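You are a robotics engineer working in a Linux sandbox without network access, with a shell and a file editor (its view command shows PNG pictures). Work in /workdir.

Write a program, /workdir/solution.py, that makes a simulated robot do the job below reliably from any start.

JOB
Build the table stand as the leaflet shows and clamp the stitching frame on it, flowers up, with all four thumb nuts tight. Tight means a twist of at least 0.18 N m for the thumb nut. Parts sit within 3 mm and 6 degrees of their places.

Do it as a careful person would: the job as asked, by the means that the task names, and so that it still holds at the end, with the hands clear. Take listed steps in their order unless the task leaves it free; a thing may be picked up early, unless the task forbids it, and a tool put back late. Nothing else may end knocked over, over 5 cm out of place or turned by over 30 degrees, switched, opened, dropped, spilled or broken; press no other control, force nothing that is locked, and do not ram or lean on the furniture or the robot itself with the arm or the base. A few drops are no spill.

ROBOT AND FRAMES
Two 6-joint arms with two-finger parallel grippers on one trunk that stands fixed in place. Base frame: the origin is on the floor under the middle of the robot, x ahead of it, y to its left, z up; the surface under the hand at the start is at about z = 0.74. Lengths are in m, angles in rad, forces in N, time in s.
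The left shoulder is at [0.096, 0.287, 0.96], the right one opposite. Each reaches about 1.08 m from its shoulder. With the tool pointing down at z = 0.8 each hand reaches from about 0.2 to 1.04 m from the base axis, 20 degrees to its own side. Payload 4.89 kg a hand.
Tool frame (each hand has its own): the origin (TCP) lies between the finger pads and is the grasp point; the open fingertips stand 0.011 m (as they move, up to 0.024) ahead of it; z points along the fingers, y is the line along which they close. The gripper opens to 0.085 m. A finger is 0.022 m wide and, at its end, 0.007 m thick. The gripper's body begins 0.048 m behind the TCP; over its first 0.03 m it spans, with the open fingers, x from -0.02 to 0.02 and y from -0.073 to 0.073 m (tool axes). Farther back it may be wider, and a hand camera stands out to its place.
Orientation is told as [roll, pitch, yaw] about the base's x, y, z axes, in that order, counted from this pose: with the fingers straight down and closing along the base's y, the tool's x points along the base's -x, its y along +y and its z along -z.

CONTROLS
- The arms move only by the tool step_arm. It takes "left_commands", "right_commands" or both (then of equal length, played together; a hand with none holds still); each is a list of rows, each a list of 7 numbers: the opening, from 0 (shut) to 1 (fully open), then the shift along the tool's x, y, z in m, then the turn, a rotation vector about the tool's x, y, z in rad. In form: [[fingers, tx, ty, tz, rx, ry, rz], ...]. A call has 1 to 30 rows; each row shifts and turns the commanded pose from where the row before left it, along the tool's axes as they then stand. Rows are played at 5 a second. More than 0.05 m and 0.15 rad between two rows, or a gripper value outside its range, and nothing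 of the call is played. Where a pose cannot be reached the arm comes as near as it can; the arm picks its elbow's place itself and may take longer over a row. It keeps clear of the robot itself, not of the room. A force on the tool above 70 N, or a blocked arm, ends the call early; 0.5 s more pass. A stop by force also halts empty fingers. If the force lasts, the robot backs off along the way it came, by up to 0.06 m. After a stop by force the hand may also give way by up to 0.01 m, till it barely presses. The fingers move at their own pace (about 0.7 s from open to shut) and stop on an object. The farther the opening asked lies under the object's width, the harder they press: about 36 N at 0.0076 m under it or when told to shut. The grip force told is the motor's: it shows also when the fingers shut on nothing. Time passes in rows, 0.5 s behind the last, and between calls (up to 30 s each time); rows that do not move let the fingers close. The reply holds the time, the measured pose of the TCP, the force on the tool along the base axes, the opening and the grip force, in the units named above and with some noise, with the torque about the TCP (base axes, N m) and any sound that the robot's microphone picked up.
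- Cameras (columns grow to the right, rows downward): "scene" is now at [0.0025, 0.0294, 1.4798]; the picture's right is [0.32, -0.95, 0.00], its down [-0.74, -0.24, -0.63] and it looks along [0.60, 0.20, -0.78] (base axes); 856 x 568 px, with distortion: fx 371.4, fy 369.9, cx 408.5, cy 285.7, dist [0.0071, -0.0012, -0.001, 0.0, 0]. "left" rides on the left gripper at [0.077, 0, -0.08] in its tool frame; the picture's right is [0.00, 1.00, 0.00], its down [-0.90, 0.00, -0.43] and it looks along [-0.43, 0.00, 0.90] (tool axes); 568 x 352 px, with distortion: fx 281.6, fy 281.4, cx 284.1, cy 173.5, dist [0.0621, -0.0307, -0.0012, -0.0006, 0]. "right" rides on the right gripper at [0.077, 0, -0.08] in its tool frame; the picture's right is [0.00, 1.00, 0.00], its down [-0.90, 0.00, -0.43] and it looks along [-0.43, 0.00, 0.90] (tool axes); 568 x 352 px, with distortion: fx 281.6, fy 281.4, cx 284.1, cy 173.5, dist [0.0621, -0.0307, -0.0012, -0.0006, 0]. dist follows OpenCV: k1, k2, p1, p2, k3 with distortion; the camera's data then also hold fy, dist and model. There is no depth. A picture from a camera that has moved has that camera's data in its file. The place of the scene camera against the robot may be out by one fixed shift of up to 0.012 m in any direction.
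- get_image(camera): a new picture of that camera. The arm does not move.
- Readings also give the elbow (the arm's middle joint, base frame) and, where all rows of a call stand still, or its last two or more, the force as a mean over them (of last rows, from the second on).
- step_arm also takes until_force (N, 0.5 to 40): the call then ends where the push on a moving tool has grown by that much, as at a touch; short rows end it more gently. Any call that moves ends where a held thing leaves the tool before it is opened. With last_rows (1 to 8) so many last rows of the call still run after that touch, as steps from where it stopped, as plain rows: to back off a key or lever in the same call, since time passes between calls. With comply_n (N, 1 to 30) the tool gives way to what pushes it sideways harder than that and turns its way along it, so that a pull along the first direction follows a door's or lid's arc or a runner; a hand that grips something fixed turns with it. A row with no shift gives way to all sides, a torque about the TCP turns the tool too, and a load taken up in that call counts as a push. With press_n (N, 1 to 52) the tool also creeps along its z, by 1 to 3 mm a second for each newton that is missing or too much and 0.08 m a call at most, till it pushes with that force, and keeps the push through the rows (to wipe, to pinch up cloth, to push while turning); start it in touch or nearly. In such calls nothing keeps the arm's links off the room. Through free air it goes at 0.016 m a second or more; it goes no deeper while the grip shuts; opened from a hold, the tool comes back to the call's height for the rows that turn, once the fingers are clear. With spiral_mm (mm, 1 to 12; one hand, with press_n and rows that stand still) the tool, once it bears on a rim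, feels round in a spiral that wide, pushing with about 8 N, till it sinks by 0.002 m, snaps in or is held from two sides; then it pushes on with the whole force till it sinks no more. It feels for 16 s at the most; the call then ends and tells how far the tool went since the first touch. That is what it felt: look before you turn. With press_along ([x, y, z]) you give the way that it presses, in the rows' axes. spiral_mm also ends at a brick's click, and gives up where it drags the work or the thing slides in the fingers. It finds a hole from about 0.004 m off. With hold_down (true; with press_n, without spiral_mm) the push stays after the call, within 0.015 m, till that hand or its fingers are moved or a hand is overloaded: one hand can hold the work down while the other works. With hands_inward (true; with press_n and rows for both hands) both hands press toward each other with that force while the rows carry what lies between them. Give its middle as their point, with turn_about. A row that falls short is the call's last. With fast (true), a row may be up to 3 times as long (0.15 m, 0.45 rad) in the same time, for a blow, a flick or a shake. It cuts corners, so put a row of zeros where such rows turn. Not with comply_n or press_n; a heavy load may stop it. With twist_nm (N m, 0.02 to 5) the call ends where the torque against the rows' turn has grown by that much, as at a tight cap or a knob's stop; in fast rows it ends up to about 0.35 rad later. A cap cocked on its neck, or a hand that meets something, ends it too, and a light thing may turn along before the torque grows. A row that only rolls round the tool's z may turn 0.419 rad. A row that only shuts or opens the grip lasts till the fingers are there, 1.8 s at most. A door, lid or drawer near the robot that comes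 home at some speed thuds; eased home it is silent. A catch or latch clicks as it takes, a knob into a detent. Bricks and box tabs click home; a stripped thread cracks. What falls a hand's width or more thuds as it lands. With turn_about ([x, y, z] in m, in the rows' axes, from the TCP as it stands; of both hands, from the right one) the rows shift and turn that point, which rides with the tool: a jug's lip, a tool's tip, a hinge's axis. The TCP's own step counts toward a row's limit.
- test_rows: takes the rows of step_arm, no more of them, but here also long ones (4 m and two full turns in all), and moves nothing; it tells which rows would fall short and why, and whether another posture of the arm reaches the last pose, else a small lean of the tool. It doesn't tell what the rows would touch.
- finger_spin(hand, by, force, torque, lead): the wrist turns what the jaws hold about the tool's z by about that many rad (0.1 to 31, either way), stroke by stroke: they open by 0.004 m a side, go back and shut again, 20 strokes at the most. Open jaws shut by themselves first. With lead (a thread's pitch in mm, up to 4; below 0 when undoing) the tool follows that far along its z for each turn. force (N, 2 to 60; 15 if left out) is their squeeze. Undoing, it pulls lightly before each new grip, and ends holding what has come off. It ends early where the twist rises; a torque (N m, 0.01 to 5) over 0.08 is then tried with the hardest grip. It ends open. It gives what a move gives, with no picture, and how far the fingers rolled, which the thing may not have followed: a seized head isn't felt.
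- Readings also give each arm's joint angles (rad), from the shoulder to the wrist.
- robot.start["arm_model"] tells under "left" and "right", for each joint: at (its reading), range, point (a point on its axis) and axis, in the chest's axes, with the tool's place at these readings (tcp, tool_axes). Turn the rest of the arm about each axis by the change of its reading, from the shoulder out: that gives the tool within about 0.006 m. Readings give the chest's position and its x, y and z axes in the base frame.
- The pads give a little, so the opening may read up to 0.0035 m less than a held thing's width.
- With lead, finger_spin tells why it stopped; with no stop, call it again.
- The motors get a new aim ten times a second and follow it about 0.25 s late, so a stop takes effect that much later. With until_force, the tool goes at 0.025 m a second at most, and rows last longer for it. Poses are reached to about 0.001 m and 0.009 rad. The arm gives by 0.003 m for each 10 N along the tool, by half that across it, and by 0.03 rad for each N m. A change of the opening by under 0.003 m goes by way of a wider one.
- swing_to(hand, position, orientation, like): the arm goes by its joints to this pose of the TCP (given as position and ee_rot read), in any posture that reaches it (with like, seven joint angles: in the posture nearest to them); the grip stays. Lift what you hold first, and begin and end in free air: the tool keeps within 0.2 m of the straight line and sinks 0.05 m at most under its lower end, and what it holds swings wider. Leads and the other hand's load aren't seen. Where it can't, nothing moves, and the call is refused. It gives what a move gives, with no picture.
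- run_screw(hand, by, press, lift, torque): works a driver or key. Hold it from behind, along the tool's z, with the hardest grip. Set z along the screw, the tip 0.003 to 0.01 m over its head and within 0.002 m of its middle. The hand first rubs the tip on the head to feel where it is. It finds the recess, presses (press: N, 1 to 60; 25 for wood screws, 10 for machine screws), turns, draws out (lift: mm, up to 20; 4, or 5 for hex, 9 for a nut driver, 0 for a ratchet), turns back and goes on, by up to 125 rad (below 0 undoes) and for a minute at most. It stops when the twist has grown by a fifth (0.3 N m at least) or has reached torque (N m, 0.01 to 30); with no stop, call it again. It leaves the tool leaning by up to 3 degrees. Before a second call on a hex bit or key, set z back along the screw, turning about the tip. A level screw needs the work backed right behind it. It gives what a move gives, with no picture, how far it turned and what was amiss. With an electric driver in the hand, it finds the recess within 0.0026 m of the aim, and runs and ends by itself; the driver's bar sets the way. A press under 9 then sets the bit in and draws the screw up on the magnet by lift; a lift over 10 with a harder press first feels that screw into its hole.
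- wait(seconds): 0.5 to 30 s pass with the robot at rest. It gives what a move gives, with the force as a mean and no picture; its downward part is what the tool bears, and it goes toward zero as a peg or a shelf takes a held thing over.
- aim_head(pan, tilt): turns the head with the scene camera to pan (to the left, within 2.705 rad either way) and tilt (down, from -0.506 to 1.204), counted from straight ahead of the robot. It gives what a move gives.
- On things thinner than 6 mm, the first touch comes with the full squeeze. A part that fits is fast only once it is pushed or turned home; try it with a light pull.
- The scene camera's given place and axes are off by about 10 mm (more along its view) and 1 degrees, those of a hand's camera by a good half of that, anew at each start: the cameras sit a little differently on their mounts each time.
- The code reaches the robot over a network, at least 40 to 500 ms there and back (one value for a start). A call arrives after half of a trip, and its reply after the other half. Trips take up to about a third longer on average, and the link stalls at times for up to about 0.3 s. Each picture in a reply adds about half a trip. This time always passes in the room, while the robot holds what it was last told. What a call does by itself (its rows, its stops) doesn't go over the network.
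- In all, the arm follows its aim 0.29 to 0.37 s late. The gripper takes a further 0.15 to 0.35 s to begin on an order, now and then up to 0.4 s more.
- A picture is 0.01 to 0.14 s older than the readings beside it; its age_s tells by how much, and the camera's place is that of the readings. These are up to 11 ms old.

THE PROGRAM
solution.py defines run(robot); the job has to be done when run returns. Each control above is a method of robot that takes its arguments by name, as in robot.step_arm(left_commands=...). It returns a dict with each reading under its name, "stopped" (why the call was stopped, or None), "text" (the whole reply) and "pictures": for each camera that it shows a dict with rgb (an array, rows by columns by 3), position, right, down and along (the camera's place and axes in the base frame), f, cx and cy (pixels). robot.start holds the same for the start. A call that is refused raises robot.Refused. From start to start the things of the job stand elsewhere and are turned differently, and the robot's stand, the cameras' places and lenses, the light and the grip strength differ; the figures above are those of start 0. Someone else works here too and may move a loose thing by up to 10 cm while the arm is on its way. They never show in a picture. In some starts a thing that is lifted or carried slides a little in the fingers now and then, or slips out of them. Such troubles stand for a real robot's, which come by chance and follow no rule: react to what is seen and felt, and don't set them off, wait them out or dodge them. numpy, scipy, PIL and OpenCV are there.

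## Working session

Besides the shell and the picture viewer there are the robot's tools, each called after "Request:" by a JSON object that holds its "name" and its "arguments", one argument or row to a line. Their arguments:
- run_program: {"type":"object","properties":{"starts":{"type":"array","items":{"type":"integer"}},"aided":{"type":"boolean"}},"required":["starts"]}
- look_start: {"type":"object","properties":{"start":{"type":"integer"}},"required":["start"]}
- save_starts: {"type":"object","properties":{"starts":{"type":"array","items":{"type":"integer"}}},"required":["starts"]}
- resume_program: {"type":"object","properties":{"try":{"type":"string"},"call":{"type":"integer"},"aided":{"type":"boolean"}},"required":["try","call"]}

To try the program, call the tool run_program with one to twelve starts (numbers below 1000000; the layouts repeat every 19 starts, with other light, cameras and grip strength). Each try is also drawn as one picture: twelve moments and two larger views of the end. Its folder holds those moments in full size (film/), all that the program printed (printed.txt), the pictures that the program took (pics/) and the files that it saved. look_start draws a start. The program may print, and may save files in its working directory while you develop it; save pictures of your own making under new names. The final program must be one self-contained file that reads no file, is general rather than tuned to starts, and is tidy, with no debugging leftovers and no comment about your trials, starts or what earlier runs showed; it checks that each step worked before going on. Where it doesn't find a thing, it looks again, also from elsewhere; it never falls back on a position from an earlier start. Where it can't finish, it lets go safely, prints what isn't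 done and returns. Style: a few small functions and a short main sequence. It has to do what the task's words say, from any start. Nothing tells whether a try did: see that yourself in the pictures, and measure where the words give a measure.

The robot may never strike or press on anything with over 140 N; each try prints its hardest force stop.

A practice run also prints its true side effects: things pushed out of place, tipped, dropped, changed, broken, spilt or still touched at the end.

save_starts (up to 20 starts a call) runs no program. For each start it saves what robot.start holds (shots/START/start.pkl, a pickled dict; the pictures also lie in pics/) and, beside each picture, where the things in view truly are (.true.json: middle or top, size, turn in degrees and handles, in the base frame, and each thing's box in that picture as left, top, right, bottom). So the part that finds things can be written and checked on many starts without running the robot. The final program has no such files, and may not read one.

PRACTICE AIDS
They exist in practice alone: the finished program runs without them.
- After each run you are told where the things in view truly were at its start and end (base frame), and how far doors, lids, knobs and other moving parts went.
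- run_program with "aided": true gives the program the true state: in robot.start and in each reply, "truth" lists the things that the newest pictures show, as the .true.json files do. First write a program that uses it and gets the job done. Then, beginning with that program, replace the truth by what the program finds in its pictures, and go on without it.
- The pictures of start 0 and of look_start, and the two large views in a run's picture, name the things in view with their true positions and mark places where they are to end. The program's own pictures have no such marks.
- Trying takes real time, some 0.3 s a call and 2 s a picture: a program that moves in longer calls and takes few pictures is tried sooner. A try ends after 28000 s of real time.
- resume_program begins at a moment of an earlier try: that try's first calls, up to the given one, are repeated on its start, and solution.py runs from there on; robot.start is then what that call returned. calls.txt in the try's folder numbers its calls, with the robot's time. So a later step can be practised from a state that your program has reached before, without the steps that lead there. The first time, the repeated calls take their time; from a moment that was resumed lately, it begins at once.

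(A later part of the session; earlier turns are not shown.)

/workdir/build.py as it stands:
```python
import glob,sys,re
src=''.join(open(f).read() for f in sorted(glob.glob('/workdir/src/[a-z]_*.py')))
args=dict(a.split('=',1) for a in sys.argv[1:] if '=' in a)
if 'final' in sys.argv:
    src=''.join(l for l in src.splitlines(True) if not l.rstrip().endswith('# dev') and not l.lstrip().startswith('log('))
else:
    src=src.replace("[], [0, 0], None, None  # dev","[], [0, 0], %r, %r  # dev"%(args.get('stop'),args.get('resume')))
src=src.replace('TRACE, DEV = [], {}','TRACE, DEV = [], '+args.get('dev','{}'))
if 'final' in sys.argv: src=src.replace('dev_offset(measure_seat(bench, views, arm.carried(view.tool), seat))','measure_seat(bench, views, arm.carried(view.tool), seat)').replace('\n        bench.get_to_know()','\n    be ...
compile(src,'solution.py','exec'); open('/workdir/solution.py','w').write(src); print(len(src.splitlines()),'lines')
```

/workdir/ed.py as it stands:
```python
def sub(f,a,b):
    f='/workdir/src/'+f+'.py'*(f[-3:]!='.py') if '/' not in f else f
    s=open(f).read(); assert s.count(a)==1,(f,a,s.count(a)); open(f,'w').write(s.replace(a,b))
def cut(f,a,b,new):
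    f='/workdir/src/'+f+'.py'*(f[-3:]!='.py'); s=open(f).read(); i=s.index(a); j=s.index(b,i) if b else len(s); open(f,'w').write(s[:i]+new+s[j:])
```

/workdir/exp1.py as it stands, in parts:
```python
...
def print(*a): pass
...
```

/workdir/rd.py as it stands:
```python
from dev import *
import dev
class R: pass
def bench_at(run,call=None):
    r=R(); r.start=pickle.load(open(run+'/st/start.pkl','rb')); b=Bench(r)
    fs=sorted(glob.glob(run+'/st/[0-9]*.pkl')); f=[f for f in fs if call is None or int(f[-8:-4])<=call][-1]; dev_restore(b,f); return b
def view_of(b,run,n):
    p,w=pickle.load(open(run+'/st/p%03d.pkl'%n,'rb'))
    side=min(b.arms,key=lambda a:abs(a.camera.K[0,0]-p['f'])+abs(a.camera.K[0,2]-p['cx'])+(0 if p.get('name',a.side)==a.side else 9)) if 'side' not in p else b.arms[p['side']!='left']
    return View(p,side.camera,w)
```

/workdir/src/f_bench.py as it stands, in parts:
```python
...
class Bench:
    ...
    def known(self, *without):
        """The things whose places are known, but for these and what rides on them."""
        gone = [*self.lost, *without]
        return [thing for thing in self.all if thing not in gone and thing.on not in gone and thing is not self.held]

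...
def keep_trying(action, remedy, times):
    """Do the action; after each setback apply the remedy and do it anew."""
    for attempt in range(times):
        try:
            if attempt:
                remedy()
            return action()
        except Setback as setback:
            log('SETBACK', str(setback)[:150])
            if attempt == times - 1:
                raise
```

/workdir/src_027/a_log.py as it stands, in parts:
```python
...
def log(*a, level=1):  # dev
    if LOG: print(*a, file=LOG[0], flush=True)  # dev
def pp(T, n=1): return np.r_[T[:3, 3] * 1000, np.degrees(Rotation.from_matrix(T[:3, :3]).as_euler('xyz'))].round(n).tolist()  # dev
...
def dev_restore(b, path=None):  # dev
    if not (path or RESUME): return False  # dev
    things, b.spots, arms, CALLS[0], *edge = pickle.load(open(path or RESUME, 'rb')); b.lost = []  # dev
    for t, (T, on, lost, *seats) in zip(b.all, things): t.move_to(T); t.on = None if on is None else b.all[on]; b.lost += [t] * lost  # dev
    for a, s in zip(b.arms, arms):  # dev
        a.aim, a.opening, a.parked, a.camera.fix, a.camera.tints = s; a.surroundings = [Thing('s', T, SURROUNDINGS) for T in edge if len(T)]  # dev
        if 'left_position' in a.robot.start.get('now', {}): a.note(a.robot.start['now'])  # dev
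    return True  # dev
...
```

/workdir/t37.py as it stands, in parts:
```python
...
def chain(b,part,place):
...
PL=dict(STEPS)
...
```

```bash
cd /workdir && export OMP_NUM_THREADS=1 OPENBLAS_NUM_THREADS=1; cat > t40.py <<'EOF'
from t37 import *
for n in sys.argv[1:]:
    b=bench_at('runs/027_start'+n); dev_restore(b,'st/0%s.pkl'%n)
    t=next(t for t in b.known() if t.kind=='chart post'); print(n,pp(t.T,0)); chain(b,t,PL['chart post'][0])
EOF
python t40.py 408 409 410 & 
for n in 401 403; do grep 'TRUTH\|search leg [0-9]\|DROP\|^leg' runs/027_start$n/log.txt | cut -c1-210 | head -12; done; wait
```

```text
leg [115.0, 97.0, 7.0, 0.0, 0.0, 0.0] True 0.0 left [596.0, -126.2, 744.0, 0.0, 0.0, 89.0] [-0.0, 0.0, 103.1, 180.0, 0.0, 180.0] 0.042 
DROP leg [615.7, -60.7, 1036.1, -179.9, 0.1, -108.8]
  search leg 4 4 [(0.31, [813.0, -15.0, 751.0, 90.0, 0.0, -173.0])]
  search leg 4 4 [(0.46, [388.0, 603.0, 773.0, 90.0, 0.0, 4.0]), (0.46, [1025.0, -232.0, 751.0, 90.0, 0.0, 1.0])]
leg [115.0, 97.0, 7.0, 0.0, 0.0, 0.0] True 0.0 left [598.1, -59.3, 744.0, 0.0, 0.0, 89.9] [-0.0, 0.0, 103.1, 180.0, 0.0, 180.0] 0.042 
leg [-115.0, 97.0, 7.0, 0.0, 0.0, 0.0] True 0.0 left [599.2, 6.5, 744.0, 0.0, 0.0, 88.4] [-0.0, 0.0, 103.1, 180.0, 0.0, 180.0] 0.042 
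DROP leg [629.8, 165.4, 1038.4, -179.9, -0.5, -126.8]
  search leg 4 2 [(0.75, [629.0, 105.0, 773.0, 90.0, 0.0, -151.0])]
leg [-115.0, 97.0, 7.0, 0.0, 0.0, 0.0] True 0.0 left [600.0, 73.6, 744.0, 0.0, 0.0, 88.8] [-0.0, -0.0, 103.1, 180.0, 0.0, -90.0] 0.042 
leg [115.0, -97.0, 7.0, 0.0, 0.0, 0.0] True 1.59 left [629.4, 104.6, 772.7, 90.0, 0.0, -150.6] [76.2, 0.0, 73.9, -125.0, 0.0, 90.0] 0.042 
TRUTH 284 {'name': 'stand leg', 'centre': [0.451, 0.04, 0.944], 'size': [0.024, 0.024, 0.148], 'yaw': 73.0, 'tilt': 63, 'foot_top_z': [0.899, 0.988]}
leg [115.0, -97.0, 7.0, 0.0, 0.0, 0.0] True 1.59 left [629.6, 104.5, 772.7, 90.0, 0.0, -150.5] [76.2, 0.0, 73.9, -125.0, 0.0, 90.0] 0.042 
leg [115.0, 97.0, 7.0, 0.0, 0.0, 0.0] True 0.0 left [639.5, -153.7, 743.9, 0.0, 0.0, -94.9] [0.0, -0.0, 103.1, 180.0, 0.0, 0.0] 0.042 
leg [-115.0, 97.0, 7.0, 0.0, 0.0, 0.0] True 0.01 left [645.2, -87.4, 743.9, 0.0, 0.0, -94.9] [0.0, -0.0, 103.1, 180.0, 0.0, 0.0] 0.042 
DROP leg [650.5, -18.6, 1035.1, -180.0, 0.1, -107.9]
  search leg 4 4 [(0.63, [646.0, -88.0, 773.0, 90.0, 0.0, 87.0]), (0.32, [720.0, -204.0, 773.0, 90.0, -0.0, -171.0])]
  search leg 4 4 [(0.47, [450.0, 439.0, 773.0, 90.0, 0.0, 177.0]), (0.44, [971.0, -291.0, 739.0, 0.0, 0.0, -179.0])]
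  search leg 4 4 [(0.47, [450.0, 439.0, 773.0, 90.0, 0.0, 177.0]), (0.44, [971.0, -291.0, 739.0, 0.0, 0.0, -179.0])]
  search leg 52 1 [(0.66, [647.0, -88.0, 771.0, 90.0, 0.0, 87.0]), (0.4, [716.0, -104.0, 773.0, 87.0, -2.0, 3.0])]
leg [-115.0, 97.0, 7.0, 0.0, 0.0, 0.0] True 0.0 left [650.5, -21.6, 743.9, 0.0, 0.0, -94.0] [0.0, 0.0, 103.1, 180.0, 0.0, 90.0] 0.042 
DROP leg [664.6, 102.2, 1036.1, 179.9, 0.1, 61.4]
  search leg 4 2 [(0.79, [655.0, 76.0, 773.0, 90.0, -0.0, -133.0])]
leg [-115.0, 97.0, 7.0, 0.0, 0.0, 0.0] True 0.19 left [633.3, -220.1, 743.9, 0.0, 0.0, -96.8] [-9.7, 0.0, 103.4, 174.0, 0.0, 90.0] 0.042 
leg [115.0, -97.0, 7.0, 0.0, 0.0, 0.0] True 1.59 left [655.4, 76.1, 772.7, 90.0, -0.0, -132.7] [76.2, 0.0, 73.9, -125.0, 0.0, 90.0] 0.042 
408 [728.0, -13.0, 766.0, 0.0, 72.0, 93.0]
   direct 1.04 left [129.0, 0.0, 93.0, 180.0, -60.0, 180.0] lean [12. 60.] 0
409 [790.0, 17.0, 754.0, -0.0, 67.0, 92.0]
   direct 0.94 left [122.0, 0.0, 104.0, 180.0, -55.0, 180.0] lean [12. 55.] 0
410 [661.0, 37.0, 762.0, 13.0, 70.0, 90.0]
   direct 0.98 left [86.0, 0.0, 144.0, 180.0, -35.0, 180.0] lean [35. 35.] 0
```

```bash
cd /workdir && export OMP_NUM_THREADS=1 OPENBLAS_NUM_THREADS=1; python - <<'EOF'
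from ed import *
sub('f_bench',"""            log('SETBACK', str(setback)[:150])
""","""            log('SETBACK', str(setback)[:150])
            print('setback:', setback)
""")
EOF
python build.py && (timeout 500 python t18.py 3 p 2>&1 | tail -5 | cut -c1-200)
```

```text
1790 lines
                 ~~~~~~~~^^^^^^^^^^^^^^^^^^^^^
  File "/workdir/t18.py", line 30, in <lambda>
    l0=dev.likeness; dev.likeness=lambda *a:(l0(*a),.1 if rng.random()<float(sys.argv[2]) else .8)[1]
                                                                       ~~~~~^^^^^^^^^^^^^
ValueError: could not convert string to float: 'p'
```

```bash
cd /workdir && export OMP_NUM_THREADS=1 OPENBLAS_NUM_THREADS=1; (timeout 500 python t18.py 3 0.05 2>&1 | tail -5 | cut -c1-200) ; python build.py "dev={'cap':1500, 501:{'only':['leg'],'drop':{'leg':[.3,-1,.45]}},502:{'only':['leg'],'drop':{'leg':[-1,.5,-1,.2]}},503:{'only':['leg'],'drop':{'leg':[.05,-1,-1,.1]}},504:{'only':['leg'],'drop':{'leg':[-1,-1,-1,.35]}},505:{'only':['leg'],'drop':{'leg':[0,-1,.25]}},506:{'only':['leg'],'drop':{'leg':[-1,-1,.15,-1,.6]}},507:{'only':['chart post'],'drop':{'chart post':[.15]}},508:{'only':['chart post'],'drop':{'chart post':[.35]}},509:{'only':['chart post'],'drop':{'chart post':[.55]}},510:{'only':['chart post','card'],'drop':{'chart post':[.25],'card':[0]}},511:{'cap':500,'only':['chart post','card'],'drop':{'card':[0,.1]}},512:{'cap':500,'only':['chart post','card'],'drop':{'card':[.15]}}}"
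```

```text
setback: dev nudge
setback: the thumb nut does not go in
setback: the thumb nut does not go in
setback: the thumb nut does not go in
[] 21.616822242736816
1790 lines
```

Request:
{"name": "run_program", "arguments": {
  "starts": [501,502,503,504,505,506,507,508,509,510,511,512],
  "aided": true
}}

```text
start 501: the program ran to its end; ended at 489 s after 237 calls; force stops 0; side effects: none; picture: runs/028_start501/film.png
truly, at the start (base frame, m): stand board middle [0.618, 0.254, 0.751], turned 5.0 degrees; stand leg middle [0.657, 0.053, 0.819], turned -90.0 degrees; toe clamp middle [0.473, 0.014, 0.75], turned -95.0 degrees; stand leg middle [0.657, -0.014, 0.819], turned -90.0 degrees; toe clamp middle [0.408, 0.052, 0.75], turned -45.0 degrees; stand leg middle [0.657, -0.08, 0.819], turned -90.0 degrees; toe clamp middle [0.483, -0.043, 0.75], turned -60.0 degrees; stand leg middle [0.657, -0.147, 0.819], turned -90.0 degrees; toe clamp middle [0.529, -0.175, 0.75], turned 103.0 degrees; side bar middle [0.608, 0.577, 0.75], turned 171.0 degrees; side bar middle [0.727, 0.584, 0.75], turned 178.0 degrees; stitching frame middle [0.473, 0.579, 0.747], turned -87.0 degrees; needle dish middle [0.586, 0.007, 0.752], turned 92.0 degrees; pincushion middle [0.875, -0.019, 0.762], turned 0.0 degrees; chart post middle [0.741, 0.007, 0.823], turned -93.0 degrees; stitch chart card middle [0.732, -0.127, 0.78], turned -93.0 degrees
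truly, at the end (base frame, m): stand board middle [0.618, 0.254, 0.751], turned 5.0 degrees; stand leg middle [0.494, 0.34, 0.821], turned -175.0 degrees; toe clamp middle [0.473, 0.014, 0.75], turned -95.0 degrees; stand leg middle [0.723, 0.362, 0.821], turned 96.0 degrees; toe clamp middle [0.408, 0.052, 0.75], turned -45.0 degrees; stand leg middle [0.513, 0.147, 0.821], turned 6.0 degrees; toe clamp middle [0.483, -0.043, 0.75], turned -60.0 degrees; stand leg middle [0.742, 0.168, 0.821], turned 95.0 degrees; toe clamp middle [0.529, -0.175, 0.75], turned 103.0 degrees; side bar middle [0.608, 0.577, 0.75], turned 171.0 degrees; side bar middle [0.727, 0.584, 0.75], turned 178.0 degrees; stitching frame middle [0.473, 0.579, 0.747], turned -87.0 degrees; needle dish middle [0.586, 0.007, 0.752], turned 92.0 degrees; pincushion middle [0.875, -0.019, 0.762], turned 0.0 degrees; chart post middle [0.73, 0.008, 0.824], turned -93.0 degrees; stitch chart card middle [0.736, -0.128, 0.78], turned -93.0 degrees
setback: dev drop
setback: dev drop
setback: the leg is not where it was
the stand is built and the frame is clamped

start 502: the program ran to its end; ended at 378 s after 184 calls; force stops 0; side effects: none; picture: runs/028_start502/film.png
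truly, at the start (base frame, m): stand board middle [0.546, 0.116, 0.751], turned -92.0 degrees; stand leg middle [0.647, -0.111, 0.819], turned -90.0 degrees; toe clamp middle [0.552, -0.138, 0.75], turned -127.0 degrees; stand leg middle [0.647, -0.178, 0.819], turned -90.0 degrees; toe clamp middle [0.843, -0.222, 0.75], turned 174.0 degrees; stand leg middle [0.646, -0.244, 0.819], turned -90.0 degrees; toe clamp middle [0.573, -0.326, 0.75], turned -160.0 degrees; stand leg middle [0.646, -0.311, 0.819], turned -90.0 degrees; toe clamp middle [0.416, -0.359, 0.75], turned 46.0 degrees; side bar middle [0.647, 0.431, 0.75], turned -4.0 degrees; side bar middle [0.833, 0.453, 0.75], turned -90.0 degrees; stitching frame middle [0.505, 0.44, 0.747], turned -89.0 degrees; needle dish middle [0.809, 0.023, 0.752], turned 104.0 degrees; pincushion middle [0.807, -0.143, 0.762], turned 76.0 degrees; chart post middle [0.731, -0.135, 0.823], turned -90.0 degrees; stitch chart card middle [0.729, -0.27, 0.78], turned -90.0 degrees
truly, at the end (base frame, m): stand board middle [0.546, 0.116, 0.751], turned -92.0 degrees; stand leg middle [0.639, -0.002, 0.821], turned 178.0 degrees; toe clamp middle [0.552, -0.138, 0.75], turned -127.0 degrees; stand leg middle [0.445, 0.005, 0.821], turned -92.0 degrees; toe clamp middle [0.843, -0.222, 0.75], turned 174.0 degrees; stand leg middle [0.647, 0.227, 0.821], turned -2.0 degrees; toe clamp middle [0.573, -0.326, 0.75], turned -160.0 degrees; stand leg middle [0.454, 0.235, 0.821], turned -2.0 degrees; toe clamp middle [0.416, -0.359, 0.75], turned 46.0 degrees; side bar middle [0.647, 0.431, 0.75], turned -4.0 degrees; side bar middle [0.833, 0.453, 0.75], turned -90.0 degrees; stitching frame middle [0.505, 0.44, 0.747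], turned -89.0 degrees; needle dish middle [0.809, 0.023, 0.752], turned 104.0 degrees; pincushion middle [0.807, -0.143, 0.762], turned 76.0 degrees; chart post middle [0.731, -0.135, 0.823], turned -90.0 degrees; stitch chart card middle [0.729, -0.27, 0.78], turned -90.0 degrees
setback: dev drop
setback: dev drop
the stand is built and the frame is clamped

start 503: the program ran to its end; ended at 487 s after 246 calls; force stops 0; side effects: none; picture: runs/028_start503/film.png
truly, at the start (base frame, m): stand board middle [0.581, 0.21, 0.751], turned -90.0 degrees; stand leg middle [0.66, 0.004, 0.819], turned -90.0 degrees; toe clamp middle [0.52, 0.015, 0.75], turned -155.0 degrees; stand leg middle [0.66, -0.063, 0.819], turned -90.0 degrees; toe clamp middle [0.502, -0.098, 0.75], turned -20.0 degrees; stand leg middle [0.659, -0.129, 0.819], turned -90.0 degrees; toe clamp middle [0.444, -0.086, 0.75], turned 177.0 degrees; stand leg middle [0.659, -0.196, 0.819], turned -90.0 degrees; toe clamp middle [0.455, -0.188, 0.75], turned -175.0 degrees; side bar middle [0.769, 0.467, 0.75], turned 179.0 degrees; side bar middle [0.682, 0.565, 0.75], turned -2.0 degrees; stitching frame middle [0.54, 0.518, 0.747], turned -100.0 degrees; needle dish middle [0.582, 0.007, 0.752], turned -94.0 degrees; pincushion middle [0.815, -0.007, 0.762], turned -177.0 degrees; chart post middle [0.731, -0.035, 0.823], turned -90.0 degrees; stitch chart card middle [0.729, -0.17, 0.78], turned -90.0 degrees
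truly, at the end (base frame, m): stand board middle [0.581, 0.21, 0.751], turned -90.0 degrees; stand leg middle [0.678, 0.325, 0.821], turned 91.0 degrees; toe clamp middle [0.52, 0.015, 0.75], turned -155.0 degrees; stand leg middle [0.484, 0.095, 0.821], turned 91.0 degrees; toe clamp middle [0.502, -0.098, 0.75], turned -20.0 degrees; stand leg middle [0.484, 0.325, 0.821], turned 90.0 degrees; toe clamp middle [0.444, -0.086, 0.75], turned 177.0 degrees; stand leg middle [0.678, 0.095, 0.821], turned 0.0 degrees; toe clamp middle [0.455, -0.188, 0.75], turned -175.0 degrees; side bar middle [0.769, 0.467, 0.75], turned 179.0 degrees; side bar middle [0.682, 0.565, 0.75], turned -2.0 degrees; stitching frame middle [0.54, 0.518, 0.747], turned -100.0 degrees; needle dish middle [0.582, 0.007, 0.752], turned -94.0 degrees; pincushion middle [0.815, -0.007, 0.762], turned -177.0 degrees; chart post middle [0.743, -0.023, 0.824], turned -90.0 degrees; stitch chart card middle [0.733, -0.17, 0.78], turned -90.0 degrees
setback: dev drop
setback: dev drop
the stand is built and the frame is clamped

start 504: the program ran to its end; ended at 354 s after 171 calls; force stops 0; side effects: none; picture: runs/028_start504/film.png
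truly, at the start (base frame, m): stand board middle [0.675, 0.199, 0.751], turned -89.0 degrees; stand leg middle [0.696, 0.0, 0.819], turned -90.0 degrees; toe clamp middle [0.46, -0.209, 0.75], turned 21.0 degrees; stand leg middle [0.696, -0.067, 0.819], turned -90.0 degrees; toe clamp middle [0.545, -0.104, 0.75], turned 98.0 degrees; stand leg middle [0.696, -0.133, 0.819], turned -90.0 degrees; toe clamp middle [0.622, -0.081, 0.75], turned 88.0 degrees; stand leg middle [0.696, -0.2, 0.819], turned -90.0 degrees; toe clamp middle [0.464, 0.047, 0.75], turned 25.0 degrees; side bar middle [0.868, 0.3, 0.75], turned 179.0 degrees; side bar middle [0.753, 0.59, 0.75], turned -128.0 degrees; stitching frame middle [0.535, 0.532, 0.747], turned -100.0 degrees; needle dish middle [0.561, -0.009, 0.752], turned 19.0 degrees; pincushion middle [0.856, -0.076, 0.762], turned -120.0 degrees; chart post middle [0.782, -0.054, 0.823], turned -93.0 degrees; stitch chart card middle [0.773, -0.189, 0.78], turned -93.0 degrees
truly, at the end (base frame, m): stand board middle [0.675, 0.199, 0.751], turned -89.0 degrees; stand leg middle [0.774, 0.086, 0.821], turned -179.0 degrees; toe clamp middle [0.46, -0.209, 0.75], turned 21.0 degrees; stand leg middle [0.769, 0.316, 0.821], turned -178.0 degrees; toe clamp middle [0.545, -0.104, 0.75], turned 98.0 degrees; stand leg middle [0.58, 0.081, 0.821], turned -179.0 degrees; toe clamp middle [0.622, -0.081, 0.75], turned 88.0 degrees; stand leg middle [0.576, 0.311, 0.821], turned 91.0 degrees; toe clamp middle [0.464, 0.047, 0.75], turned 25.0 degrees; side bar middle [0.868, 0.3, 0.75], turned 179.0 degrees; side bar middle [0.753, 0.59, 0.75], turned -128.0 degrees; stitching frame middle [0.535, 0.532, 0.747], turned -100.0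 degrees; needle dish middle [0.561, -0.009, 0.752], turned 19.0 degrees; pincushion middle [0.856, -0.076, 0.762], turned -120.0 degrees; chart post middle [0.782, -0.054, 0.823], turned -93.0 degrees; stitch chart card middle [0.773, -0.189, 0.78], turned -93.0 degrees
setback: dev drop
the stand is built and the frame is clamped

start 505: the program ran to its end; ended at 973 s after 473 calls; force stops 0; side effects: none; picture: runs/028_start505/film.png
truly, at the start (base frame, m): stand board middle [0.585, 0.202, 0.751], turned 0.0 degrees; stand leg middle [0.585, -0.003, 0.819], turned -84.0 degrees; toe clamp middle [0.404, 0.009, 0.75], turned 24.0 degrees; stand leg middle [0.593, -0.07, 0.819], turned -84.0 degrees; toe clamp middle [0.434, -0.201, 0.75], turned -51.0 degrees; stand leg middle [0.6, -0.136, 0.819], turned -84.0 degrees; toe clamp middle [0.459, -0.099, 0.75], turned 178.0 degrees; stand leg middle [0.608, -0.202, 0.819], turned -84.0 degrees; toe clamp middle [0.355, -0.113, 0.75], turned 0.0 degrees; side bar middle [0.57, 0.544, 0.75], turned -2.0 degrees; side bar middle [0.73, 0.563, 0.75], turned -96.0 degrees; stitching frame middle [0.434, 0.523, 0.747], turned -83.0 degrees; needle dish middle [0.512, -0.044, 0.752], turned -87.0 degrees; pincushion middle [0.807, -0.07, 0.762], turned 168.0 degrees; chart post middle [0.681, -0.035, 0.823], turned -90.0 degrees; stitch chart card middle [0.679, -0.17, 0.78], turned -90.0 degrees
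truly, at the end (base frame, m): stand board middle [0.585, 0.202, 0.751], turned 0.0 degrees; stand leg middle [0.7, 0.104, 0.821], turned 180.0 degrees; toe clamp middle [0.404, 0.009, 0.75], turned 24.0 degrees; stand leg middle [0.636, -0.061, 0.752], turned 147.0 degrees; toe clamp middle [0.434, -0.201, 0.75], turned -51.0 degrees; stand leg middle [0.701, 0.298, 0.821], turned 0.0 degrees; toe clamp middle [0.459, -0.099, 0.75], turned 178.0 degrees; stand leg middle [0.47, 0.105, 0.821], turned 90.0 degrees; toe clamp middle [0.355, -0.113, 0.75], turned 0.0 degrees; side bar middle [0.57, 0.544, 0.75], turned -2.0 degrees; side bar middle [0.73, 0.563, 0.75], turned -96.0 degrees; stitching frame middle [0.434, 0.523, 0.747], turned -83.0 degrees; needle dish middle [0.512, -0.044, 0.752], turned -87.0 degrees; pincushion middle [0.807, -0.07, 0.762], turned 168.0 degrees; chart post middle [0.681, -0.035, 0.823], turned -90.0 degrees; stitch chart card middle [0.679, -0.17, 0.78], turned -90.0 degrees
setback: dev drop
setback: dev drop
setback: the leg is not where it was
setback: no leg can be taken
setback: no leg can be taken
setback: no leg can be taken
setback: no leg can be taken
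setback: no leg can be taken
setback: no leg can be taken
setback: no leg can be taken
setback: no leg can be taken
stopped: no leg can be taken
not done: dish, pincushion, leg, side bar, side bar, frame, toe clamp, toe clamp, toe clamp, toe clamp, thumb nut, thumb nut, thumb nut, thumb nut, chart post, card

start 506: the program ran to its end; ended at 531 s after 223 calls; force stops 0; side effects: none; picture: runs/028_start506/film.png
truly, at the start (base frame, m): stand board middle [0.658, 0.252, 0.751], turned 95.0 degrees; stand leg middle [0.749, 0.039, 0.819], turned -92.0 degrees; toe clamp middle [0.596, -0.129, 0.75], turned 49.0 degrees; stand leg middle [0.747, -0.028, 0.819], turned -92.0 degrees; toe clamp middle [0.574, 0.053, 0.75], turned 103.0 degrees; stand leg middle [0.745, -0.094, 0.819], turned -92.0 degrees; toe clamp middle [0.583, -0.028, 0.75], turned -91.0 degrees; stand leg middle [0.743, -0.161, 0.819], turned -92.0 degrees; toe clamp middle [0.651, -0.186, 0.75], turned 176.0 degrees; side bar middle [0.792, 0.661, 0.75], turned -87.0 degrees; side bar middle [0.832, 0.539, 0.75], turned -86.0 degrees; stitching frame middle [0.57, 0.594, 0.747], turned -91.0 degrees; needle dish middle [0.651, 0.007, 0.752], turned -96.0 degrees; pincushion middle [0.893, 0.196, 0.762], turned 105.0 degrees; chart post middle [0.834, 0.002, 0.823], turned -87.0 degrees; stitch chart card middle [0.84, -0.132, 0.78], turned -87.0 degrees
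truly, at the end (base frame, m): stand board middle [0.658, 0.252, 0.751], turned 95.0 degrees; stand leg middle [0.746, 0.375, 0.821], turned 95.0 degrees; toe clamp middle [0.596, -0.129, 0.75], turned 49.0 degrees; stand leg middle [0.765, 0.146, 0.821], turned -175.0 degrees; toe clamp middle [0.574, 0.053, 0.75], turned 103.0 degrees; stand leg middle [0.571, 0.13, 0.821], turned 95.0 degrees; toe clamp middle [0.582, -0.021, 0.75], turned -101.0 degrees; stand leg middle [0.552, 0.359, 0.821], turned 4.0 degrees; toe clamp middle [0.651, -0.186, 0.75], turned 176.0 degrees; side bar middle [0.792, 0.661, 0.75], turned -87.0 degrees; side bar middle [0.832, 0.539, 0.75], turned -86.0 degrees; stitching frame middle [0.57, 0.594, 0.747], turned -91.0 degrees; needle dish middle [0.651, 0.007, 0.752], turned -96.0 degrees; pincushion middle [0.893, 0.196, 0.762], turned 105.0 degrees; chart post middle [0.834, 0.002, 0.823], turned -87.0 degrees; stitch chart card middle [0.84, -0.132, 0.78], turned -87.0 degrees
setback: dev drop
setback: dev drop
the stand is built and the frame is clamped

start 507: the program ran to its end; ended at 651 s after 306 calls; force stops 0; side effects: none; picture: runs/028_start507/film.png
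truly, at the start (base frame, m): stand board middle [0.687, 0.217, 0.751], turned -91.0 degrees; stand leg middle [0.755, 0.005, 0.819], turned -89.0 degrees; toe clamp middle [0.56, 0.027, 0.75], turned 33.0 degrees; stand leg middle [0.756, -0.062, 0.819], turned -89.0 degrees; toe clamp middle [0.684, 0.041, 0.75], turned -90.0 degrees; stand leg middle [0.758, -0.128, 0.819], turned -89.0 degrees; toe clamp middle [0.582, -0.095, 0.75], turned 89.0 degrees; stand leg middle [0.759, -0.195, 0.819], turned -89.0 degrees; toe clamp middle [0.499, 0.035, 0.75], turned -151.0 degrees; side bar middle [0.729, 0.51, 0.75], turned 1.0 degrees; side bar middle [0.911, 0.543, 0.75], turned -108.0 degrees; stitching frame middle [0.594, 0.517, 0.747], turned -90.0 degrees; needle dish middle [0.669, -0.048, 0.752], turned -106.0 degrees; pincushion middle [0.976, -0.065, 0.762], turned -90.0 degrees; chart post middle [0.833, -0.022, 0.823], turned -90.0 degrees; stitch chart card middle [0.831, -0.157, 0.78], turned -90.0 degrees
truly, at the end (base frame, m): stand board middle [0.687, 0.217, 0.751], turned -91.0 degrees; stand leg middle [0.755, 0.005, 0.819], turned -89.0 degrees; toe clamp middle [0.56, 0.027, 0.75], turned 33.0 degrees; stand leg middle [0.756, -0.062, 0.819], turned -89.0 degrees; toe clamp middle [0.684, 0.041, 0.75], turned -90.0 degrees; stand leg middle [0.758, -0.128, 0.819], turned -89.0 degrees; toe clamp middle [0.582, -0.095, 0.75], turned 89.0 degrees; stand leg middle [0.759, -0.195, 0.819], turned -89.0 degrees; toe clamp middle [0.499, 0.035, 0.75], turned -151.0 degrees; side bar middle [0.729, 0.51, 0.75], turned 1.0 degrees; side bar middle [0.911, 0.543, 0.75], turned -108.0 degrees; stitching frame middle [0.594, 0.517, 0.747],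 turned -90.0 degrees; needle dish middle [0.669, -0.048, 0.752], turned -106.0 degrees; pincushion middle [0.976, -0.065, 0.762], turned -90.0 degrees; chart post middle [0.809, 0.215, 0.825], turned 89.0 degrees; stitch chart card middle [0.831, -0.157, 0.78], turned -90.0 degrees
setback: dev drop
setback: the chart post does not go in
the stand is built and the frame is clamped

start 508: the program ran to its end; ended at 267 s after 126 calls; force stops 0; side effects: none; picture: runs/028_start508/film.png
truly, at the start (base frame, m): stand board middle [0.647, 0.269, 0.751], turned -91.0 degrees; stand leg middle [0.693, 0.078, 0.819], turned -90.0 degrees; toe clamp middle [0.856, 0.005, 0.75], turned -122.0 degrees; stand leg middle [0.693, 0.011, 0.819], turned -90.0 degrees; toe clamp middle [0.539, 0.083, 0.75], turned -75.0 degrees; stand leg middle [0.692, -0.055, 0.819], turned -90.0 degrees; toe clamp middle [0.496, -0.1, 0.75], turned 30.0 degrees; stand leg middle [0.692, -0.122, 0.819], turned -90.0 degrees; toe clamp middle [0.553, -0.182, 0.75], turned -160.0 degrees; side bar middle [0.698, 0.6, 0.75], turned 4.0 degrees; side bar middle [0.847, 0.596, 0.75], turned -146.0 degrees; stitching frame middle [0.555, 0.592, 0.747], turned -96.0 degrees; needle dish middle [0.615, -0.022, 0.752], turned -104.0 degrees; pincushion middle [0.897, -0.105, 0.762], turned -162.0 degrees; chart post middle [0.778, 0.031, 0.823], turned -90.0 degrees; stitch chart card middle [0.776, -0.104, 0.78], turned -90.0 degrees
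truly, at the end (base frame, m): stand board middle [0.647, 0.269, 0.751], turned -91.0 degrees; stand leg middle [0.693, 0.078, 0.819], turned -90.0 degrees; toe clamp middle [0.856, 0.005, 0.75], turned -122.0 degrees; stand leg middle [0.693, 0.011, 0.819], turned -90.0 degrees; toe clamp middle [0.539, 0.083, 0.75], turned -75.0 degrees; stand leg middle [0.692, -0.055, 0.819], turned -90.0 degrees; toe clamp middle [0.496, -0.1, 0.75], turned 30.0 degrees; stand leg middle [0.692, -0.122, 0.819], turned -90.0 degrees; toe clamp middle [0.553, -0.182, 0.75], turned -160.0 degrees; side bar middle [0.698, 0.6, 0.75], turned 4.0 degrees; side bar middle [0.847, 0.596, 0.75], turned -146.0 degrees; stitching frame middle [0.555, 0.592, 0.747], turned -96.0 degrees; needle dish middle [0.615, -0.022, 0.752], turned -104.0 degrees; pincushion middle [0.897, -0.105, 0.762], turned -162.0 degrees; chart post middle [0.769, 0.268, 0.825], turned 89.0 degrees; stitch chart card middle [0.776, -0.104, 0.78], turned -90.0 degrees
setback: dev drop
the stand is built and the frame is clamped

start 509: the program ran to its end; ended at 346 s after 140 calls; force stops 0; side effects: none; picture: runs/028_start509/film.png
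truly, at the start (base frame, m): stand board middle [0.584, 0.099, 0.751], turned -89.0 degrees; stand leg middle [0.646, -0.1, 0.819], turned -90.0 degrees; toe clamp middle [0.803, 0.019, 0.75], turned 92.0 degrees; stand leg middle [0.646, -0.167, 0.819], turned -90.0 degrees; toe clamp middle [0.39, 0.055, 0.75], turned -151.0 degrees; stand leg middle [0.646, -0.233, 0.819], turned -90.0 degrees; toe clamp middle [0.689, -0.355, 0.75], turned -87.0 degrees; stand leg middle [0.646, -0.3, 0.819], turned -90.0 degrees; toe clamp middle [0.469, -0.318, 0.75], turned -110.0 degrees; side bar middle [0.634, 0.411, 0.75], turned 0.0 degrees; side bar middle [0.763, 0.389, 0.75], turned 4.0 degrees; stitching frame middle [0.488, 0.417, 0.747], turned -80.0 degrees; needle dish middle [0.555, -0.118, 0.752], turned 103.0 degrees; pincushion middle [0.582, -0.201, 0.762], turned 86.0 degrees; chart post middle [0.73, -0.129, 0.823], turned -87.0 degrees; stitch chart card middle [0.735, -0.264, 0.78], turned -87.0 degrees
truly, at the end (base frame, m): stand board middle [0.584, 0.099, 0.751], turned -89.0 degrees; stand leg middle [0.646, -0.1, 0.819], turned -90.0 degrees; toe clamp middle [0.803, 0.019, 0.75], turned 92.0 degrees; stand leg middle [0.646, -0.167, 0.819], turned -90.0 degrees; toe clamp middle [0.39, 0.055, 0.75], turned -151.0 degrees; stand leg middle [0.646, -0.233, 0.819], turned -90.0 degrees; toe clamp middle [0.689, -0.355, 0.75], turned -87.0 degrees; stand leg middle [0.646, -0.3, 0.819], turned -90.0 degrees; toe clamp middle [0.469, -0.318, 0.75], turned -110.0 degrees; side bar middle [0.634, 0.411, 0.75], turned 0.0 degrees; side bar middle [0.763, 0.389, 0.75], turned 4.0 degrees; stitching frame middle [0.488, 0.417, 0.747], turned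 -80.0 degrees; needle dish middle [0.555, -0.118, 0.752], turned 103.0 degrees; pincushion middle [0.582, -0.201, 0.762], turned 86.0 degrees; chart post middle [0.706, 0.102, 0.825], turned -89.0 degrees; stitch chart card middle [0.735, -0.264, 0.78], turned -87.0 degrees
setback: dev drop
solution.py:1241: UserWarning: Gimbal lock detected. Setting third angle to zero since it is not possible to uniquely determine all angles.
  found = mosaic.search(model, outline, self.rests(kind, dropped), others, len(lost), enough)
solution.py:1751: UserWarning: Gimbal lock detected. Setting third angle to zero since it is not possible to uniquely determine all angles.
  keep_trying(lambda: step(bench, kind, place), lambda: recover(bench), 8)
the stand is built and the frame is clamped

start 510: the program ran to its end; ended at 682 s after 316 calls; force stops 0; side effects: none; picture: runs/028_start510/film.png
truly, at the start (base frame, m): stand board middle [0.641, 0.21, 0.751], turned -175.0 degrees; stand leg middle [0.696, 0.002, 0.819], turned -90.0 degrees; toe clamp middle [0.853, -0.098, 0.75], turned -166.0 degrees; stand leg middle [0.696, -0.065, 0.819], turned -90.0 degrees; toe clamp middle [0.571, -0.242, 0.75], turned -116.0 degrees; stand leg middle [0.696, -0.131, 0.819], turned -90.0 degrees; toe clamp middle [0.482, 0.007, 0.75], turned 8.0 degrees; stand leg middle [0.696, -0.198, 0.819], turned -90.0 degrees; toe clamp middle [0.573, 0.01, 0.75], turned -97.0 degrees; side bar middle [0.668, 0.556, 0.75], turned 9.0 degrees; side bar middle [0.855, 0.509, 0.75], turned 134.0 degrees; stitching frame middle [0.519, 0.546, 0.747], turned -92.0 degrees; needle dish middle [0.501, -0.145, 0.752], turned 156.0 degrees; pincushion middle [0.601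, -0.086, 0.769], turned 63.0 degrees; chart post middle [0.792, -0.034, 0.823], turned -91.0 degrees; stitch chart card middle [0.788, -0.169, 0.78], turned -91.0 degrees
truly, at the end (base frame, m): stand board middle [0.641, 0.21, 0.751], turned -175.0 degrees; stand leg middle [0.696, 0.002, 0.819], turned -90.0 degrees; toe clamp middle [0.853, -0.098, 0.75], turned -166.0 degrees; stand leg middle [0.696, -0.065, 0.819], turned -90.0 degrees; toe clamp middle [0.571, -0.242, 0.75], turned -116.0 degrees; stand leg middle [0.696, -0.131, 0.819], turned -90.0 degrees; toe clamp middle [0.482, 0.007, 0.75], turned 8.0 degrees; stand leg middle [0.696, -0.198, 0.819], turned -90.0 degrees; toe clamp middle [0.573, 0.01, 0.75], turned -97.0 degrees; side bar middle [0.668, 0.556, 0.75], turned 9.0 degrees; side bar middle [0.855, 0.509, 0.75], turned 134.0 degrees; stitching frame middle [0.519, 0.546, 0.747], turned -92.0 degrees; needle dish middle [0.501, -0.145, 0.752], turned 156.0 degrees; pincushion middle [0.601, -0.086, 0.769], turned 63.0 degrees; chart post middle [0.652, 0.088, 0.825], turned 5.0 degrees; stitch chart card middle [0.651, 0.088, 0.924], turned 5.0 degrees
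setback: dev drop
setback: the chart post does not go in
setback: dev drop
the stand is built and the frame is clamped

start 511: the program ran to its end; ended at 459 s after 181 calls; force stops 0; side effects: none; picture: runs/028_start511/film.png
truly, at the start (base frame, m): stand board middle [0.55, 0.224, 0.751], turned -88.0 degrees; stand leg middle [0.646, 0.0, 0.819], turned -90.0 degrees; toe clamp middle [0.501, 0.026, 0.75], turned -28.0 degrees; stand leg middle [0.646, -0.067, 0.819], turned -90.0 degrees; toe clamp middle [0.498, -0.047, 0.75], turned -149.0 degrees; stand leg middle [0.646, -0.133, 0.819], turned -90.0 degrees; toe clamp middle [0.494, -0.13, 0.75], turned -142.0 degrees; stand leg middle [0.646, -0.2, 0.819], turned -90.0 degrees; toe clamp middle [0.385, -0.173, 0.75], turned 177.0 degrees; side bar middle [0.631, 0.528, 0.75], turned -3.0 degrees; side bar middle [0.792, 0.602, 0.75], turned 133.0 degrees; stitching frame middle [0.497, 0.537, 0.747], turned -98.0 degrees; needle dish middle [0.576, -0.071, 0.752], turned -94.0 degrees; pincushion middle [0.438, -0.238, 0.762], turned 79.0 degrees; chart post middle [0.744, -0.045, 0.823], turned -91.0 degrees; stitch chart card middle [0.738, -0.18, 0.78], turned -91.0 degrees
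truly, at the end (base frame, m): stand board middle [0.55, 0.224, 0.751], turned -88.0 degrees; stand leg middle [0.646, 0.0, 0.819], turned -90.0 degrees; toe clamp middle [0.501, 0.026, 0.75], turned -28.0 degrees; stand leg middle [0.646, -0.067, 0.819], turned -90.0 degrees; toe clamp middle [0.498, -0.047, 0.75], turned -149.0 degrees; stand leg middle [0.646, -0.133, 0.819], turned -90.0 degrees; toe clamp middle [0.494, -0.13, 0.75], turned -142.0 degrees; stand leg middle [0.646, -0.2, 0.819], turned -90.0 degrees; toe clamp middle [0.385, -0.173, 0.75], turned 177.0 degrees; side bar middle [0.631, 0.528, 0.75], turned -3.0 degrees; side bar middle [0.792, 0.602, 0.75], turned 133.0 degrees; stitching frame middle [0.497, 0.537, 0.747], turned -98.0 degrees; needle dish middle [0.576, -0.071, 0.752], turned -94.0 degrees; pincushion middle [0.438, -0.238, 0.762], turned 79.0 degrees; chart post middle [0.672, 0.229, 0.825], turned -88.0 degrees; stitch chart card middle [0.766, -0.069, 0.761], turned -147.0 degrees
setback: dev drop
setback: no card can be taken
setback: no card can be taken
setback: no card can be taken
setback: no card can be taken
setback: no card can be taken
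setback: no card can be taken
setback: no card can be taken
stopped: no card can be taken
not done: dish, pincushion, leg, leg, leg, leg, side bar, side bar, frame, toe clamp, toe clamp, toe clamp, toe clamp, thumb nut, thumb nut, thumb nut, thumb nut, card

start 512: the program crashed; ended at 502 s after 196 calls; force stops 0; side effects: none; picture: runs/028_start512/film.png
truly, at the start (base frame, m): stand board middle [0.537, 0.147, 0.751], turned -92.0 degrees; stand leg middle [0.609, -0.067, 0.819], turned -93.0 degrees; toe clamp middle [0.421, -0.063, 0.75], turned 96.0 degrees; stand leg middle [0.605, -0.134, 0.819], turned -93.0 degrees; toe clamp middle [0.437, -0.116, 0.75], turned -88.0 degrees; stand leg middle [0.601, -0.2, 0.819], turned -93.0 degrees; toe clamp middle [0.395, -0.206, 0.75], turned -33.0 degrees; stand leg middle [0.597, -0.267, 0.819], turned -93.0 degrees; toe clamp middle [0.409, -0.295, 0.75], turned -80.0 degrees; side bar middle [0.62, 0.499, 0.75], turned -7.0 degrees; side bar middle [0.744, 0.445, 0.75], turned -1.0 degrees; stitching frame middle [0.464, 0.484, 0.747], turned -95.0 degrees; needle dish middle [0.511, -0.099, 0.752], turned -91.0 degrees; pincushion middle [0.502, -0.163, 0.76], turned -3.0 degrees; chart post middle [0.709, -0.105, 0.823], turned -98.0 degrees; stitch chart card middle [0.687, -0.238, 0.78], turned -98.0 degrees
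truly, at the end (base frame, m): stand board middle [0.537, 0.147, 0.751], turned -92.0 degrees; stand leg middle [0.609, -0.067, 0.819], turned -93.0 degrees; toe clamp middle [0.421, -0.063, 0.75], turned 96.0 degrees; stand leg middle [0.605, -0.134, 0.819], turned -93.0 degrees; toe clamp middle [0.437, -0.116, 0.75], turned -88.0 degrees; stand leg middle [0.601, -0.2, 0.819], turned -93.0 degrees; toe clamp middle [0.395, -0.206, 0.75], turned -33.0 degrees; stand leg middle [0.597, -0.267, 0.819], turned -93.0 degrees; toe clamp middle [0.409, -0.295, 0.75], turned -80.0 degrees; side bar middle [0.62, 0.499, 0.75], turned -7.0 degrees; side bar middle [0.744, 0.445, 0.75], turned -1.0 degrees; stitching frame middle [0.464, 0.484, 0.747], turned -95.0 degrees; needle dish middle [0.511, -0.099, 0.752], turned -91.0 degrees; pincushion middle [0.502, -0.163, 0.76], turned -3.0 degrees; chart post middle [0.659, 0.143, 0.825], turned -92.0 degrees; stitch chart card middle [0.668, -0.112, 0.755], turned -98.0 degrees
setback: dev drop
setback: no card can be taken
setback: no card can be taken
setback: no card can be taken
setback: no card can be taken
setback: no card can be taken
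setback: the card is not in the grip
Traceback (most recent call last):
  File "solution.py", line 1785, in run
    build(bench, left)
    ~~~~~^^^^^^^^^^^^^
  File "solution.py", line 1751, in build
    keep_trying(lambda: step(bench, kind, place), lambda: recover(bench), 8)
    ~~~~~~~~~~~^^^^^^^^^^^^^^^^^^^^^^^^^^^^^^^^^^^^^^^^^^^^^^^^^^^^^^^^^^^^^
  File "solution.py", line 1298, in keep_trying
    remedy()
    ~~~~~~^^
  File "solution.py", line 1751, in <lambda>
    keep_trying(lambda: step(bench, kind, place), lambda: recover(bench), 8)
                                                          ~~~~~~~^^^^^^^
  File "solution.py", line 1630, in recover
    bench.look_again()
    ~~~~~~~~~~~~~~~~^^
  File "solution.py", line 1282, in look_again
    views = self.circle(first, place)
  File "solution.py", line 1153, in circle
    self.go(T)
    ~~~~~~~^^^
  File "solution.py", line 1122, in go
    (arm or self.arm).travel(target, [thing for thing in self.all if thing is not self.held])
    ~~~~~~~~~~~~~~~~~~~~~~~~^^^^^^^^^^^^^^^^^^^^^^^^^^^^^^^^^^^^^^^^^^^^^^^^^^^^^^^^^^^^^^^^^
  File "solution.py", line 877, in travel
    return self.move(*(stops if height > lowest else stops[1:-1]), target)
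           ~~~~~~~~~^^^^^^^^^^^^^^^^^^^^^^^^^^^^^^^^^^^^^^^^^^^^^^^^^^^^^^
  File "solution.py", line 806, in move
    if not self.play(poses[1:] + poses[-1:] * 2, **options):
           ~~~~~~~~~^^^^^^^^^^^^^^^^^^^^^^^^^^^^^^^^^^^^^^^
  File "solution.py", line 773, in play
    self.call('step_arm', **{f'{self.side}_commands': rows}, **options)
    ~~~~~~~~~^^^^^^^^^^^^^^^^^^^^^^^^^^^^^^^^^^^^^^^^^^^^^^^^^^^^^^^^^^
  File "solution.py", line 727, in call
    self.note(getattr(self.robot, control)(**arguments))
              ~~~~~~~~~~~~~~~~~~~~~~~~~~~~^^^^^^^^^^^^^
  File "solution.py", line 87, in call
    if r.get('time_s', 0) > DEV.get('cap', 2600): raise RuntimeError('cap')  # dev
                                                  ^^^^^^^^^^^^^^^^^^^^^^^^^
RuntimeError: cap
```

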